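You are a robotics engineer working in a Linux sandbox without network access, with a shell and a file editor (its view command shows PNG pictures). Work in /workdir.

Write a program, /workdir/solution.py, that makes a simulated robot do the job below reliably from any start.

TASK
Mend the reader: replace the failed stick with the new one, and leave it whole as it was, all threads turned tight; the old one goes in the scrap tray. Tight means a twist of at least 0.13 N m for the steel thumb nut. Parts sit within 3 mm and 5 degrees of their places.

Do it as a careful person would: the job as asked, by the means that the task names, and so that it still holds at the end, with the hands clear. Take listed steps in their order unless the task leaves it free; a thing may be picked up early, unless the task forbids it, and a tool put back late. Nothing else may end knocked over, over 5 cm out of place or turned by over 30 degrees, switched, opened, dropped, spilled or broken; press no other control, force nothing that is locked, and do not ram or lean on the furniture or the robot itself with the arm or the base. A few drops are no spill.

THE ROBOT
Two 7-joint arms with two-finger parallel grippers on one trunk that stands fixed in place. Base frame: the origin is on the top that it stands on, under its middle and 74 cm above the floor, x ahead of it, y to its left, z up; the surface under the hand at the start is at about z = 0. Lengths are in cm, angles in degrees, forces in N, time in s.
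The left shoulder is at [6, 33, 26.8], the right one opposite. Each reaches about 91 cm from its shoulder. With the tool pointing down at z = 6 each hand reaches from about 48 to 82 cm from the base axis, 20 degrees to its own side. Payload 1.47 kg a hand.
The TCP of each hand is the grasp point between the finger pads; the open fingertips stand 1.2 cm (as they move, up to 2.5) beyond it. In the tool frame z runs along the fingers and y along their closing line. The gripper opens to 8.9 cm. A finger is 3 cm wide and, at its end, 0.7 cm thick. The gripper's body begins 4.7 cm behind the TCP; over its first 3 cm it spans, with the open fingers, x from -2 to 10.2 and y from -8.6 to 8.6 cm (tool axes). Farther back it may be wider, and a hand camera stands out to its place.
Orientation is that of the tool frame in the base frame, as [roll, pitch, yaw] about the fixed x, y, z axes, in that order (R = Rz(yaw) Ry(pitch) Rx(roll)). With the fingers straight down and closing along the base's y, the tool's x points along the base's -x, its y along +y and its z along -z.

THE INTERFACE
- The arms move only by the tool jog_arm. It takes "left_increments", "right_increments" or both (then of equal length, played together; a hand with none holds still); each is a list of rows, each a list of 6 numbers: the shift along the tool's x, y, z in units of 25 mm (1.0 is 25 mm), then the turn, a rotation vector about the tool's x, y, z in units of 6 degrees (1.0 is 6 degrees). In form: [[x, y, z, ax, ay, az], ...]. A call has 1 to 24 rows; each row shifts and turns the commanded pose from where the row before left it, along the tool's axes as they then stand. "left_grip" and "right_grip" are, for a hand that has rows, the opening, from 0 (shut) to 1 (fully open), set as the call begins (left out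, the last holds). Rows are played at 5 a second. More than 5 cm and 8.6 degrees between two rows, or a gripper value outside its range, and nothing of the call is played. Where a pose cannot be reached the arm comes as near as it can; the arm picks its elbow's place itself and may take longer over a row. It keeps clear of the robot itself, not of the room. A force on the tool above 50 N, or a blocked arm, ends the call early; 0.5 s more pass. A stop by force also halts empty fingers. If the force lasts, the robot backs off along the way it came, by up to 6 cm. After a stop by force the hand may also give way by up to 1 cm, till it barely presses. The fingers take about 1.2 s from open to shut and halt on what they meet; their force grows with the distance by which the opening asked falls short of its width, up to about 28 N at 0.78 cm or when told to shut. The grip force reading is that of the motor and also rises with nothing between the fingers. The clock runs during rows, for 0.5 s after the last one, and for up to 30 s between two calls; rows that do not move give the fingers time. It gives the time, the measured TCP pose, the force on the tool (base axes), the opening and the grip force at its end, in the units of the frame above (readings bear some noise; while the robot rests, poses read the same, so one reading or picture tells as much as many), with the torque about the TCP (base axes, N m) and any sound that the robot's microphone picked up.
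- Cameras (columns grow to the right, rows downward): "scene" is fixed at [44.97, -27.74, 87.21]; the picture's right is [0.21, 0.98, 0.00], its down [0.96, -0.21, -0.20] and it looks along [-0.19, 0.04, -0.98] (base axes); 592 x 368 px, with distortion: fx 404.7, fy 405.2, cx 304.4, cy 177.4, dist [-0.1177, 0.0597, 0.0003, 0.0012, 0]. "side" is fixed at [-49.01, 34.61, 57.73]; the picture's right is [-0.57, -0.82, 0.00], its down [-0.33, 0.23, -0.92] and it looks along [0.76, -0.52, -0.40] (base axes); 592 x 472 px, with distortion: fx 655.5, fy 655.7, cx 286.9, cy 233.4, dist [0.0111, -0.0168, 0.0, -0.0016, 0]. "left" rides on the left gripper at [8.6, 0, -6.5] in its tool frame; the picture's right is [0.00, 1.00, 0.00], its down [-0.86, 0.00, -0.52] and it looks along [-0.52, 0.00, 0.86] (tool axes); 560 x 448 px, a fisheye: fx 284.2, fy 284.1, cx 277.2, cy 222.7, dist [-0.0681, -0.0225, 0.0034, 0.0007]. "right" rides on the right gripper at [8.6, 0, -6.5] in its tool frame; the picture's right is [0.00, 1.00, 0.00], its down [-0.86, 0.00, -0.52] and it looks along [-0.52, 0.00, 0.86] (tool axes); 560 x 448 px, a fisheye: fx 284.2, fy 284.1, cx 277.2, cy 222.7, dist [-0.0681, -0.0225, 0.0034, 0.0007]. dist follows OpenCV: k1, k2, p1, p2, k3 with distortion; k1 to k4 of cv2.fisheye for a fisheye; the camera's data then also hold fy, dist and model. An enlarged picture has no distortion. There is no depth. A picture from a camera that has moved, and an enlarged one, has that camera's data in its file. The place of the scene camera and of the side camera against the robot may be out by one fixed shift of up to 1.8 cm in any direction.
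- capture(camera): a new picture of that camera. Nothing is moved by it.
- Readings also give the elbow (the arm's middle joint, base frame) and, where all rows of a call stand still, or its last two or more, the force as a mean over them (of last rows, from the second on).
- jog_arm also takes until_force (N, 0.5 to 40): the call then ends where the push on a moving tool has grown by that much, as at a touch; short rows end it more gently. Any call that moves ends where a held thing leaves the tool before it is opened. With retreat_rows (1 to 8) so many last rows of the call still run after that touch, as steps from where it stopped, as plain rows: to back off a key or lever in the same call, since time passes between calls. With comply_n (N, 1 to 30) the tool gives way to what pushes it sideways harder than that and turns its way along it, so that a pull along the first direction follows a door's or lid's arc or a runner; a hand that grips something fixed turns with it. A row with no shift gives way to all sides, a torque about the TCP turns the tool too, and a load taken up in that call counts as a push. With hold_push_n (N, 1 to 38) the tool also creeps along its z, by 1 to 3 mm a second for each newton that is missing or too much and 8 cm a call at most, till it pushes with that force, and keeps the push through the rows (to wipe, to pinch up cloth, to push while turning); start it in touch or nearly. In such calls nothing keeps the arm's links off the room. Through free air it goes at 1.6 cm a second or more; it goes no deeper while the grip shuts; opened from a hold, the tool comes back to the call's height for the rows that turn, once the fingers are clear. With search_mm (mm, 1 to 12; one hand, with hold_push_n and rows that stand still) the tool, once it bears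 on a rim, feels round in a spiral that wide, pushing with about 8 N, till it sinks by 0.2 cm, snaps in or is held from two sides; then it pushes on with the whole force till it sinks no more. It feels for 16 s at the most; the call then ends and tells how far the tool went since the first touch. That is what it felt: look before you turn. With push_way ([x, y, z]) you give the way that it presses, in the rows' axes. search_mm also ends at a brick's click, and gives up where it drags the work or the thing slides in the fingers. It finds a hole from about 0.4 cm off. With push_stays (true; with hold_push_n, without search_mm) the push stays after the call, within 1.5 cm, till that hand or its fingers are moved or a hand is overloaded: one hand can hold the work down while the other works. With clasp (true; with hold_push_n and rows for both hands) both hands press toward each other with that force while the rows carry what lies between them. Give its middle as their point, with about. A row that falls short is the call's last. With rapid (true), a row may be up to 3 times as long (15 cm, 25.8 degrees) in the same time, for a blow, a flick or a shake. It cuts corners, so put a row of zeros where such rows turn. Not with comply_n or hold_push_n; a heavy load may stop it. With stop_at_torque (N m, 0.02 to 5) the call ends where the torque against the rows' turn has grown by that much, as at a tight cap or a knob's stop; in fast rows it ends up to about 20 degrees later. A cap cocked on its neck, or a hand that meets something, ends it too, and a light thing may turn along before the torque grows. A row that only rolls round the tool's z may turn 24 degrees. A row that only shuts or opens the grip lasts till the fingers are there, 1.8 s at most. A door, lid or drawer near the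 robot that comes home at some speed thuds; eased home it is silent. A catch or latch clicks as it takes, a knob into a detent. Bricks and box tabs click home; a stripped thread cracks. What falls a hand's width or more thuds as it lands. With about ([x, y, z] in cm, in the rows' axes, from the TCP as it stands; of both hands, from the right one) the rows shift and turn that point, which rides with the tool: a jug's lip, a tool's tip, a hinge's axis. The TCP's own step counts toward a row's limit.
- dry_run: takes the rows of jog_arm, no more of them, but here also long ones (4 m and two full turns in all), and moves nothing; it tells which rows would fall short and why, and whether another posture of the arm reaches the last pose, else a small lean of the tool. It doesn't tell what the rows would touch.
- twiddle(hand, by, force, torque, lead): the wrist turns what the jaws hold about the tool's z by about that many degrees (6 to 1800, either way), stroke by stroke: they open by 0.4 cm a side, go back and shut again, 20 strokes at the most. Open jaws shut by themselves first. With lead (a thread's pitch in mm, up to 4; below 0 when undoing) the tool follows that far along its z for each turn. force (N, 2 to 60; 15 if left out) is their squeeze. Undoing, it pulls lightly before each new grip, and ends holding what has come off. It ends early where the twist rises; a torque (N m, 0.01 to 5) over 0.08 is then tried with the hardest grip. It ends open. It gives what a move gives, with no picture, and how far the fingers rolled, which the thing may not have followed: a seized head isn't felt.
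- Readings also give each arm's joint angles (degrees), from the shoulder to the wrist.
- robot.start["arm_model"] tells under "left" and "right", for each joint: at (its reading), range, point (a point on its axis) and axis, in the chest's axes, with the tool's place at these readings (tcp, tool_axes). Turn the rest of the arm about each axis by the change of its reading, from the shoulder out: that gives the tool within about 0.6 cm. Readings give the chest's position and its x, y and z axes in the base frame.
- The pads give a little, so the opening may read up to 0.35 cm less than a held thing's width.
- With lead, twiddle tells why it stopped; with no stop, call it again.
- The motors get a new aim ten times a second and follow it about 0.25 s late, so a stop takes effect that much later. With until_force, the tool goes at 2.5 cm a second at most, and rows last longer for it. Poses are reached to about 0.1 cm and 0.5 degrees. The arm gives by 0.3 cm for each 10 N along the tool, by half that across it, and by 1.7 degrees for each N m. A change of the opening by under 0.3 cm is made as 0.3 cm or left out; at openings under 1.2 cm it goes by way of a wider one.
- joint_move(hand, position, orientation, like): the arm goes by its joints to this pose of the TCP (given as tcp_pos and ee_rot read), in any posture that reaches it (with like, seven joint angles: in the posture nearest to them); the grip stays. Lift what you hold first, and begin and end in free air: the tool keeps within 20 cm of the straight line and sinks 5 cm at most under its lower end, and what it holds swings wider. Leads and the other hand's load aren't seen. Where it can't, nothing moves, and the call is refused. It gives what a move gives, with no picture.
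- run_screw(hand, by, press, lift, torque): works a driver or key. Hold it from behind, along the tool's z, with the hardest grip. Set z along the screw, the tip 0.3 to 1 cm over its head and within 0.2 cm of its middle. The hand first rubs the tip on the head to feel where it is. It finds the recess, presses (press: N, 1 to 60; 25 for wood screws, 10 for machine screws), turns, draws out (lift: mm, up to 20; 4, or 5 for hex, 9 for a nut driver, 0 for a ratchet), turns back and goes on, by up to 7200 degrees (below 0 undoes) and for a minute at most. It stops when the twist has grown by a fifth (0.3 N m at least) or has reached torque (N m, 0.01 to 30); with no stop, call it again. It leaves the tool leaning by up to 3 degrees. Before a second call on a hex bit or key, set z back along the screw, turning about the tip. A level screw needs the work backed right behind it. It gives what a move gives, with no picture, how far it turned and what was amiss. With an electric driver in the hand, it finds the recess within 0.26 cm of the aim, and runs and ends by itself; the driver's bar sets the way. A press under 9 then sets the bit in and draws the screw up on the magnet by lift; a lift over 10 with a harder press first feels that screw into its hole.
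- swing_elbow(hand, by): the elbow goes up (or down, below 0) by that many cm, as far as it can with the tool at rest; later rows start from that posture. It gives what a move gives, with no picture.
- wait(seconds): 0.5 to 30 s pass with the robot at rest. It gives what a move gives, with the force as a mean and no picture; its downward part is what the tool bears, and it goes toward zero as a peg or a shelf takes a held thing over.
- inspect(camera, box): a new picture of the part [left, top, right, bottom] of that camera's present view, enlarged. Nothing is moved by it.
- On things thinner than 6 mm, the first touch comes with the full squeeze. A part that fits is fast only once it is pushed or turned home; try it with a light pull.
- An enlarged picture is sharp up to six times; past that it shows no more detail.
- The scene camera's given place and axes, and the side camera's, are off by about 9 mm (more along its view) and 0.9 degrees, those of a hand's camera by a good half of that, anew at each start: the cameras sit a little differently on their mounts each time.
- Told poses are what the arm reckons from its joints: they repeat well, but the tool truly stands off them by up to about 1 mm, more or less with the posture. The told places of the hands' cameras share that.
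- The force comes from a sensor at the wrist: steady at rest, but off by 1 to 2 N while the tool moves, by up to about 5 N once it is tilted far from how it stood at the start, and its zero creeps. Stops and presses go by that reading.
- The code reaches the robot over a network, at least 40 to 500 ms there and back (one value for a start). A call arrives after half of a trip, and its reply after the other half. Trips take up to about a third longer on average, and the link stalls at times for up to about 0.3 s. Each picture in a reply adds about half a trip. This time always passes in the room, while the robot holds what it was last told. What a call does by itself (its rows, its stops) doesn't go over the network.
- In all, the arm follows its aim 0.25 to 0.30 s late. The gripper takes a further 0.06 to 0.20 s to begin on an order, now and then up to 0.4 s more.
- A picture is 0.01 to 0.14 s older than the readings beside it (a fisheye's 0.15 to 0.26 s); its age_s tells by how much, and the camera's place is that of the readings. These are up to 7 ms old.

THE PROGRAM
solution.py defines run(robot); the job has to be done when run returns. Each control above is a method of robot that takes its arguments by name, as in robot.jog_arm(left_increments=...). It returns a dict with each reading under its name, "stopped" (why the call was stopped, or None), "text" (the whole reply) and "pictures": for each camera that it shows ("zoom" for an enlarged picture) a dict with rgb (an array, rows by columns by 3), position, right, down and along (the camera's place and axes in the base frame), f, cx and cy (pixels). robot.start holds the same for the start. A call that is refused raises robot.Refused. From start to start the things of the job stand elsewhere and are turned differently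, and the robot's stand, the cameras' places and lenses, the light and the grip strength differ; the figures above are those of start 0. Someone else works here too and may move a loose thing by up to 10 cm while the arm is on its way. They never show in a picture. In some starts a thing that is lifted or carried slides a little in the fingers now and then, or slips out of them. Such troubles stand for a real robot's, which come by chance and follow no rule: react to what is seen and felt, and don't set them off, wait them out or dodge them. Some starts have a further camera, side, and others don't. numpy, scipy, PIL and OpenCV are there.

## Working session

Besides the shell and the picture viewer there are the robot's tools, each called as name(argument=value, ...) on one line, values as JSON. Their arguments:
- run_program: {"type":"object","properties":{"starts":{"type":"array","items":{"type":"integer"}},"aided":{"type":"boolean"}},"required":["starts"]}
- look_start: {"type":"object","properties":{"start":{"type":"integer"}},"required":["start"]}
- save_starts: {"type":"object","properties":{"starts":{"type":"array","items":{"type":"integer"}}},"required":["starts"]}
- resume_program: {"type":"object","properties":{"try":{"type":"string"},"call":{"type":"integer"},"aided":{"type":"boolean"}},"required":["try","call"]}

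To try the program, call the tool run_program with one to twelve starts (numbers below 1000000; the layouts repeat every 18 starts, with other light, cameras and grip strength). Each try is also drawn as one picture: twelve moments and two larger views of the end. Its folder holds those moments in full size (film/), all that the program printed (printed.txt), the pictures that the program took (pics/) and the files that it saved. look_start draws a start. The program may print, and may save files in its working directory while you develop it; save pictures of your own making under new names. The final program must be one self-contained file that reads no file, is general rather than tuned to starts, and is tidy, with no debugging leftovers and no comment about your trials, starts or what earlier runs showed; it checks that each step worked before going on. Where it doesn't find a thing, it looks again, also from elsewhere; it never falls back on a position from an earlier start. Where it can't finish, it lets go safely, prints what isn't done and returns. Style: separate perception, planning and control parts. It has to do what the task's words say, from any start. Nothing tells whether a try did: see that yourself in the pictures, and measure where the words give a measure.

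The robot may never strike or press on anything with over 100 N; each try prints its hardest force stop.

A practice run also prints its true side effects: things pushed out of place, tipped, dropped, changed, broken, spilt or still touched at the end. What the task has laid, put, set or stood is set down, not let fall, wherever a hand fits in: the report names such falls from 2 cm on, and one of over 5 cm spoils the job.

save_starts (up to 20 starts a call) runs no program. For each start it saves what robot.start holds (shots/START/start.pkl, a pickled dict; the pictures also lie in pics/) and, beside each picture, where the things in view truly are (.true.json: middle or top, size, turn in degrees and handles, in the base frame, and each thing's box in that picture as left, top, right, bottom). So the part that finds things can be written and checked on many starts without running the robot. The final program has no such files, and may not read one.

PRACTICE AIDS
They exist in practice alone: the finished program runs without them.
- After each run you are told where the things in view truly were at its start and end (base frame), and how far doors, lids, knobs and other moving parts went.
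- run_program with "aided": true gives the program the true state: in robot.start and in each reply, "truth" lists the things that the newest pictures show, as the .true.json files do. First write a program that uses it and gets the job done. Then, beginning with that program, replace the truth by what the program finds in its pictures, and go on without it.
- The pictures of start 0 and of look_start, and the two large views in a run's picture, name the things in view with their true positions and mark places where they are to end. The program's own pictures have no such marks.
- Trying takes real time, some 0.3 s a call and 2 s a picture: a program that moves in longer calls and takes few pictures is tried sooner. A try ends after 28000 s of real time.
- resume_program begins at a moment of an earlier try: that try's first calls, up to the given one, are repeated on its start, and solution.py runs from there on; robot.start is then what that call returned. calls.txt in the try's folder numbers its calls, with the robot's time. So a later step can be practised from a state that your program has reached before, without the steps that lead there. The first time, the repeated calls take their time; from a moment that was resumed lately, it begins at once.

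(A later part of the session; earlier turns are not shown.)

```bash
cd /workdir && cat dev/lg.sh dev/ev.sh; dev/lg.sh 039_start110 190 215 | cut -c1-230; echo ...; dev/lg.sh 039_start110 355 400 | cut -c1-230
```

```text
#!/bin/bash
# lg.sh RUN [FROM TO]  compact log
f=$(ls -d /workdir/runs/$1*|head -1)/log.txt
awk -v a=${2:-0} -v b=${3:-99999} '($1+0>=a && $1+0<=b && $2+0>0) || (b==99999 && $2+0==0 && NR>3)' $f | sed -e 's/np.int64//g; s/array//g; s/  */ /g; s/\[ /[/g; s/ \]/]/g; s/jog_a //; s/stopped in row/row/; s/: the force on the tool changed by as much as was asked.*/ touch/; s/ cpu 0\.[0-9]//; s/-0\.\([] ]\)/0\1/g; s/0\.\([] ]\)/0\1/g' | cut -c1-230
#!/bin/bash
# ev.sh RUN [FROM TO] events only
/workdir/dev/lg.sh "$@" | grep -v -E '^ ?[0-9]+ [0-9.]+ ([lr] [0-9]+ \[|wait|ROUTE|APPROACH|CHOOSE_VISIT|COME_DOWN True|CLOSE_ON True|LOCATE True|CONFIRM True|MOVE_PART True|JOIN_IN True|TRAVEL True)' 
 190 340.2 l 11 [-11.63 10.34 -2.86 -0.02 0.5 0.37] -> [34.65, 4.61, 10.25] [179.8, -0.1, -130.8] F [0.2, -0.7, 0.1] T [0.1, 0.04, 0.01] w 3.21 q [50 -1 -6 141 0 40 -86] 
 190 340.2 TRAVEL True
 191 340.2 RATE reader left 0.96 [29.4 -1.4 -0.02] yaw 48.9 moved [-0.03 -0.02 -0.02 -0.01 0.01 0.03] ERR [0 0 -0.07] yaw -0.1 tilt 0
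 191 340.2 LOCATE True
 192 342.2 l 6 [0.01 -0.01 2.13 0.06 -0.04 23.55] force=6 -> [34.63, 4.66, 8.04] [-180.0, 0.0, -154.7] F [0.2, -0.4, 0.5] T [0.07, 0.03, 0.01] w 3.21 
 193 344.2 l 7 [0 -0.01 2.38 0 0 -0.04] force=5 -> [34.67, 4.66, 5.7] [-180.0, 0.0, -154.6] F [0.1, -0.3, 0.3] T [0.05, 0.02, 0.02] w 3.21 
 193 344.2 COME_DOWN True
 194 347.8 l 13 [0 0 0 0 0 -47.] grip=1.1 -> [34.66, 4.68, 5.73] [-180.0, 0.0, -108.0] F [-0.3, -1.2, -0.3] T [0.12, -0.03, -0.19] w 2.16 
 195 349.2 l 3 [0 0 0 0 0 46.86] grip=2.7 -> [34.64, 4.67, 5.71] [-180.0, 0.1, -154.6] F [0.1, -0.2, 0.1] T [0.02, 0.02, 0.0] w 2.64 
 196 352.8 l 13 [0 0 0 0 0 -47.] grip=1.1 -> [34.64, 4.61, 5.7] [180.0, 0.1, -107.8] F [0.5, -0.5, 0.1] T [0.05, 0.02, -0.2] w 2.16 
 197 354.2 l 3 [0 0 0 0 0 46.92] grip=2.7 -> [34.67, 4.67, 5.67] [-180.0, 0.0, -154.5] F [-0.1, -0.6, 0.1] T [0.08, 0.0, 0.02] w 2.64 
 198 355.8 l 3 [0 0 0 0 0 -47.] grip=1.7 -> [34.66, 4.67, 5.68] [179.9, 0.1, -107.6] F [0.0, -0.6, 0.1] T [0.04, 0.04, -0.12] w 2.16 
 199 357.2 l 3 [0 0 0 0 0 47.] grip=2.7 -> [34.65, 4.67, 5.65] [179.9, 0.1, -154.7] F [0.0, -0.4, 0.0] T [0.06, 0.01, 0.01] w 2.67 
 200 359.1 l 3 [0 0 0 0 0 -47.] grip=1.7 -> [34.67, 4.69, 5.65] [179.8, 0.1, -107.2] F [0.6, 0.6, 0.1] T [0.1, 0.0, -0.08] w 2.16 
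 201 360.6 l 3 [0 0 0 0 0 47.08] grip=2.7 -> [34.63, 4.62, 5.73] [179.9, 0.2, -154.4] F [0.0, -0.5, 0.3] T [0.06, 0.01, 0.0] w 2.67 
 202 362.7 l 3 [0 0 0 0 0 -47.] grip=1.7 -> [34.65, 4.68, 5.68] [180.0, 0.2, -107.3] F [-0.1, 0.9, 0.3] T [0.09, -0.02, -0.09] w 2.16 
 203 364.2 l 3 [0 0 0 0 0 47.11] grip=2.7 -> [34.68, 4.66, 5.68] [179.7, 0.1, -154.5] F [0.4, -0.2, -0.2] T [0.03, 0.06, 0.0] w 2.67 
 204 366.0 l 3 [0 0 0 0 0 -47.] grip=1.7 -> [34.64, 4.63, 5.68] [179.9, 0.1, -107.5] F [0.0, -0.6, 0.1] T [0.09, 0.06, -0.12] w 2.16 
 205 368.0 l 3 [0 0 0 0 0 47.03] grip=2.7 -> [34.67, 4.67, 5.66] [-180.0, 0.2, -154.6] F [0.2, -0.5, 0.1] T [0.07, 0.04, 0.01] w 2.67 
 206 370.1 l 3 [0 0 0 0 0 -47.] grip=1.7 -> [34.64, 4.65, 5.66] [-179.9, 0.0, -107.7] F [-0.8, -0.5, 0.3] T [0.04, 0.04, -0.02] w 2.16 
 207 371.5 l 3 [0 0 0 0 0 46.95] grip=2.7 -> [34.65, 4.64, 5.62] [179.8, 0.0, -154.7] F [-0.1, -0.4, -0.1] T [0.07, 0.0, 0.01] w 2.67 
 208 373.1 l 3 [0 0 0 0 0 -47.] grip=1.7 -> [34.64, 4.6, 5.64] [179.8, 0.4, -107.6] F [0.3, -0.3, 0.2] T [0.07, 0.09, -0.1] w 2.16 
 209 374.5 l 3 [0 0 0 0 0 46.96] grip=2.7 -> [34.66, 4.65, 5.7] [179.8, 0.1, -154.7] F [0.2, -0.4, -0.1] T [0.07, 0.04, 0.01] w 2.67 
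 210 376.1 l 3 [0 0 0 0 0 -47.] grip=1.7 -> [34.65, 4.63, 5.69] [179.7, 0.1, -107.7] F [-0.1, -0.6, 0.3] T [0.07, -0.01, -0.19] w 2.16 
 211 377.5 l 3 [0 0 0 0 0 46.93] grip=2.7 -> [34.68, 4.67, 5.67] [179.8, 0.1, -154.5] F [0.1, -0.5, 0.0] T [0.06, 0.02, 0.02] w 2.67 
 212 379.6 l 3 [0 0 0 0 0 -47.] grip=1.7 -> [34.66, 4.65, 5.66] [179.7, 0.1, -107.3] F [0.2, -0.4, 0.1] T [0.06, 0.0, -0.1] w 2.16 
 213 381.2 l 3 [0 0 0 0 0 47.09] grip=2.7 -> [34.69, 4.68, 5.65] [179.7, 0.2, -154.5] F [0.1, -0.6, 0.1] T [0.08, 0.03, 0.01] w 2.67 
 214 384.1 l 3 [0 0 0 0 0 -47.] grip=1.7 -> [34.64, 4.68, 5.63] [179.9, 0.1, -107.5] F [-1.6, 0.6, -0.2] T [0.07, 0.03, -0.07] w 2.16 
 215 386.3 l 3 [0 0 0 0 0 47.03] grip=2.7 -> [34.69, 4.58, 5.73] [179.8, 0.1, -154.3] F [-0.1, -0.6, 0.1] T [0.09, 0.0, 0.01] w 2.67 
...
 355 615.1 l 3 [0 0 0 0 0 46.95] grip=2.7 -> [34.66, 4.66, 5.67] [-180.0, 0.3, -154.5] F [-0.1, -0.4, -0.2] T [0.05, -0.01, 0.01] w 2.67 
 356 616.7 l 3 [0 0 0 0 0 -47.] grip=1.7 -> [34.64, 4.67, 5.66] [179.9, 0.3, -107.4] F [-0.1, -0.4, -0.2] T [0.03, 0.03, -0.04] w 2.13 
 357 618.1 l 4 [0 0 -0.26 0 0 0] -> [34.64, 4.65, 5.78] [179.9, 0.3, -107.6] F [-0.7, -0.4, -5.1] T [0.05, 0.01, -0.05] w 2.13 
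 358 619.1 l 2 [0 0 0.26 0 0 0] -> [34.69, 4.68, 5.65] [179.8, 0.2, -107.5] F [-1.0, 0.6, -0.3] T [0.11, 0.0, -0.03] w 2.13 
 359 620.7 l 3 [0 0 0 0 0 47.04] grip=2.7 -> [34.69, 4.67, 5.7] [179.9, 0.2, -154.8] F [-0.2, -0.1, -0.3] T [0.02, -0.03, 0.0] w 2.67 
 360 622.9 l 3 [0 0 0 0 0 -47.] grip=1.7 -> [34.69, 4.7, 5.69] [179.9, 0.3, -107.6] F [0.8, 0.6, -0.2] T [0.08, 0.05, 0.08] w 2.13 
 361 624.6 l 3 [0 0 0 0 0 46.94] grip=2.7 -> [34.6, 4.69, 5.68] [180.0, 0.3, -154.7] F [0.1, -0.3, -0.3] T [0.06, 0.03, 0.0] w 2.67 
 362 626.8 l 3 [0 0 0 0 0 -47.] grip=1.7 -> [34.65, 4.65, 5.67] [179.9, 0.3, -107.6] F [-0.1, -0.5, -0.2] T [0.04, -0.02, 0.09] w 2.13 
 363 628.4 l 3 [0 0 0 0 0 46.96] grip=2.7 -> [34.68, 4.63, 5.69] [179.9, 0.3, -154.4] F [0.2, -0.2, 0.0] T [0.04, 0.03, 0.0] w 2.67 
 364 630.9 l 3 [0 0 0 0 0 -47.] grip=1.7 -> [34.67, 4.65, 5.67] [179.8, 0.3, -107.6] F [-0.3, 0.5, 1.0] T [0.08, 0.12, 0.01] w 2.13 
 365 632.3 l 4 [0 0 -0.26 0 0 0] -> [34.61, 4.68, 5.8] [179.8, 0.4, -107.6] F [-0.5, -0.8, -5.0] T [0.04, -0.02, 0.02] w 2.13 
 366 633.2 l 2 [0 0 0.26 0 0 0] -> [34.66, 4.65, 5.66] [179.7, 0.3, -107.6] F [0.1, 1.0, 0.1] T [0.02, 0.09, 0.0] w 2.13 
 367 634.6 l 3 [0 0 0 0 0 46.99] grip=2.7 -> [34.66, 4.63, 5.64] [179.8, 0.2, -154.6] F [0.2, -0.2, 0.1] T [0.04, 0.02, 0.0] w 2.67 
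 368 636.2 l 3 [0 0 0 0 0 -47.] grip=1.7 -> [34.64, 4.62, 5.64] [-180.0, 0.1, -107.5] F [-0.1, 0.6, -0.1] T [-0.05, 0.0, -0.05] w 2.13 
 369 638.2 l 3 [0 0 0 0 0 47.01] grip=2.7 -> [34.64, 4.61, 5.67] [180.0, 0.2, -154.6] F [0.5, -0.1, -0.2] T [0.01, 0.08, 0.0] w 2.67 
 370 640.3 l 3 [0 0 0 0 0 -47.] grip=1.7 -> [34.61, 4.66, 5.64] [179.9, 0.2, -107.3] F [0.6, -0.1, 0.0] T [0.05, 0.1, 0.07] w 2.13 
 371 642.1 l 3 [0 0 0 0 0 47.07] grip=2.7 -> [34.63, 4.64, 5.66] [179.9, 0.2, -154.5] F [0.2, -0.3, -0.3] T [0.05, 0.04, 0.01] w 2.67 
 372 643.6 l 3 [0 0 0 0 0 -47.] grip=1.7 -> [34.63, 4.71, 5.65] [-180.0, 0.2, -107.4] F [0.6, 1.1, 0.0] T [0.08, 0.11, -0.09] w 2.13 
 373 645.0 l 4 [0 0 -0.26 0 0 0] -> [34.65, 4.66, 5.81] [-179.9, 0.2, -107.5] F [0.1, -0.7, -4.5] T [0.05, 0.05, -0.03] w 2.13 
 374 646.0 l 2 [0 0 0.26 0 0 0] -> [34.66, 4.68, 5.65] [-180.0, 0.1, -107.4] F [0.8, 0.4, -0.1] T [0.06, 0.07, 0.0] w 2.13 
 375 647.5 l 3 [0 0 0 0 0 47.09] grip=2.7 -> [34.62, 4.67, 5.73] [179.8, 0.2, -154.7] F [0.1, -0.4, -0.1] T [0.05, 0.02, 0.0] w 2.67 
 376 649.6 l 3 [0 0 0 0 0 -47.] grip=1.7 -> [34.66, 4.66, 5.73] [179.7, 0.2, -107.8] F [0.8, 0.0, 0.1] T [0.01, 0.06, -0.05] w 2.13 
 377 651.0 l 3 [0 0 0 0 0 46.9] grip=2.7 -> [34.67, 4.64, 5.75] [179.7, 0.2, -154.4] F [0.1, -0.2, -0.1] T [0.03, 0.01, 0.01] w 2.67 
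 377 651.0 PRINT Trouble: the second nut does not come off its thread; beginning the step again.
 378 652.0 l 2 [-0.01 -0.02 -0.05 -0.07 -0.08 -0.11] -> [34.66, 4.65, 5.73] [179.8, 0.2, -154.5] F [0.3, -0.2, -0.2] T [0.03, 0.04, 0.01] w 2.67 
 379 656.0 l 17 [0 0.01 -7.99 0.07 0 0.07] force=8 -> [34.64, 4.57, 13.75] [179.8, 0.2, -154.5] F [0.1, -0.2, -0.3] T [0.03, 0.01, 0.0] w 2.67 q [20 -6 25 139 3 47 -112] 
 379 656.0 ===== 3 undo the second nut
 379 656.0 CHOOSE_VISIT ('left', (1))
 380 657.0 l 1 [0 0 0 0 0 0] grip=3.2 -> [34.64, 4.57, 13.73] [179.8, 0.2, -154.5] F [0.3, -0.2, -0.3] T [0.03, 0.05, 0.01] w 3.15 
 380 657.0 ROUTE ('left', ([34.65, 4.64, 10.21]), 'top 13.7 cost 0.0')
 380 657.0 APPROACH (([46., -15., -1., 114., -0., 81., -86.]), '0.0')
 381 659.6 l 9 [-0.03 0.02 3.53 0.17 0.24 -23.44] -> [34.62, 4.62, 10.21] [179.7, -0.1, -131.0] F [0.2, -0.3, 0.1] T [0.04, 0.02, 0.01] w 3.15 
 381 659.6 TRAVEL True
 382 659.6 RATE reader left 0.95 [29.51 -1.46 -0.01] yaw 50.3 moved [0.03 -0.13 -0.01 -0.25 0.09 1.4] ERR [0.01 0.05 -0.06] yaw 0.3 tilt 0
 382 659.6 LOCATE True
 383 661.7 l 6 [-0.03 0.11 2.1 0.34 -0.01 22.11] force=6 -> [34.62, 4.77, 8.07] [-179.5, 0.1, -152.9] F [0.0, -0.2, 0.0] T [0.04, 0.01, 0.01] w 3.15 
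 384 663.7 l 7 [0.01 -0.01 2.39 -0.07 0.03 0.08] force=5 -> [34.64, 4.75, 5.69] [-179.5, 0.1, -152.9] F [0.4, -0.3, 0.1] T [0.05, 0.06, 0.01] w 3.15 
 384 663.7 COME_DOWN True
 385 667.3 l 13 [0 0 0 0 0 -47.] grip=1.1 -> [34.68, 4.74, 5.7] [180.0, -0.1, -106.3] F [0.2, -0.2, 0.1] T [0.02, 0.03, -0.21] w 2.13 
 386 668.7 l 3 [0 0 0 0 0 47.01] grip=2.7 -> [34.71, 4.76, 5.69] [-179.6, 0.2, -153.3] F [0.1, -0.4, 0.1] T [0.05, 0.02, 0.01] w 2.64 
 387 672.3 l 13 [0 0 0 0 0 -47.] grip=1.1 -> [34.63, 4.69, 5.66] [-179.8, -0.2, -106.2] F [0.7, -0.5, 0.2] T [0.07, 0.04, -0.16] w 2.13 
 388 673.7 l 3 [0 0 0 0 0 46.96] grip=2.7 -> [34.65, 4.7, 5.66] [-179.8, -0.1, -153.1] F [0.3, -0.3, 0.2] T [0.05, 0.05, 0.01] w 2.64 
 389 675.3 l 3 [0 0 0 0 0 -47.] grip=1.7 -> [34.65, 4.71, 5.67] [-179.8, -0.2, -106.2] F [-0.1, 0.3, 0.5] T [0.04, 0.02, -0.14] w 2.13 
 390 676.7 l 3 [0 0 0 0 0 47.] grip=2.7 -> [34.68, 4.73, 5.68] [-179.8, -0.1, -153.0] F [0.3, -0.3, 0.0] T [0.04, 0.04, 0.01] w 2.67 
 391 678.8 l 3 [0 0 0 0 0 -47.] grip=1.7 -> [34.68, 4.77, 5.66] [-179.9, -0.1, -106.0] F [1.2, 1.4, -0.1] T [0.09, -0.07, 0.01] w 2.13 
 392 680.2 l 3 [0 0 0 0 0 47.08] grip=2.7 -> [34.65, 4.7, 5.68] [-179.8, -0.1, -153.1] F [0.1, -0.2, -0.1] T [0.02, 0.01, 0.01] w 2.67 
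 393 682.4 l 3 [0 0 0 0 0 -47.] grip=1.7 -> [34.65, 4.74, 5.67] [-179.9, -0.1, -106.0] F [0.0, -0.4, 0.0] T [0.08, -0.02, -0.09] w 2.13 
 394 683.7 l 3 [0 0 0 0 0 47.06] grip=2.7 -> [34.65, 4.74, 5.68] [-179.9, 0.0, -153.2] F [0.0, -0.4, 0.1] T [0.06, 0.0, 0.01] w 2.67 
 395 686.1 l 3 [0 0 0 0 0 -47.] grip=1.7 -> [34.63, 4.75, 5.66] [180.0, 0.0, -106.0] F [0.8, -0.1, -0.3] T [0.1, -0.03, -0.02] w 2.13 
 396 687.5 l 3 [0 0 0 0 0 47.04] grip=2.7 -> [34.66, 4.66, 5.78] [-179.8, 0.0, -153.4] F [-0.1, -0.1, -0.3] T [0.03, -0.01, 0.0] w 2.67 
 397 689.9 l 3 [0 0 0 0 0 -47.] grip=1.7 -> [34.64, 4.7, 5.78] [180.0, 0.0, -106.3] F [-0.1, -1.1, -0.1] T [0.03, 0.07, 0.05] w 2.13 
 398 691.3 l 3 [0 0 0 0 0 46.91] grip=2.7 -> [34.67, 4.71, 5.74] [-179.7, 0.1, -153.2] F [0.1, -0.1, 0.1] T [0.02, 0.01, 0.01] w 2.67 
 399 693.4 l 3 [0 0 0 0 0 -47.] grip=1.7 -> [34.66, 4.7, 5.67] [-179.9, 0.0, -106.2] F [0.2, 0.5, 0.2] T [0.02, 0.06, -0.01] w 2.13 
 400 694.8 l 3 [0 0 0 0 0 46.98] grip=2.7 -> [34.68, 4.68, 5.69] [-179.8, 0.1, -153.2] F [0.2, -0.2, 0.2] T [0.04, 0.02, 0.01] w 2.67 
```

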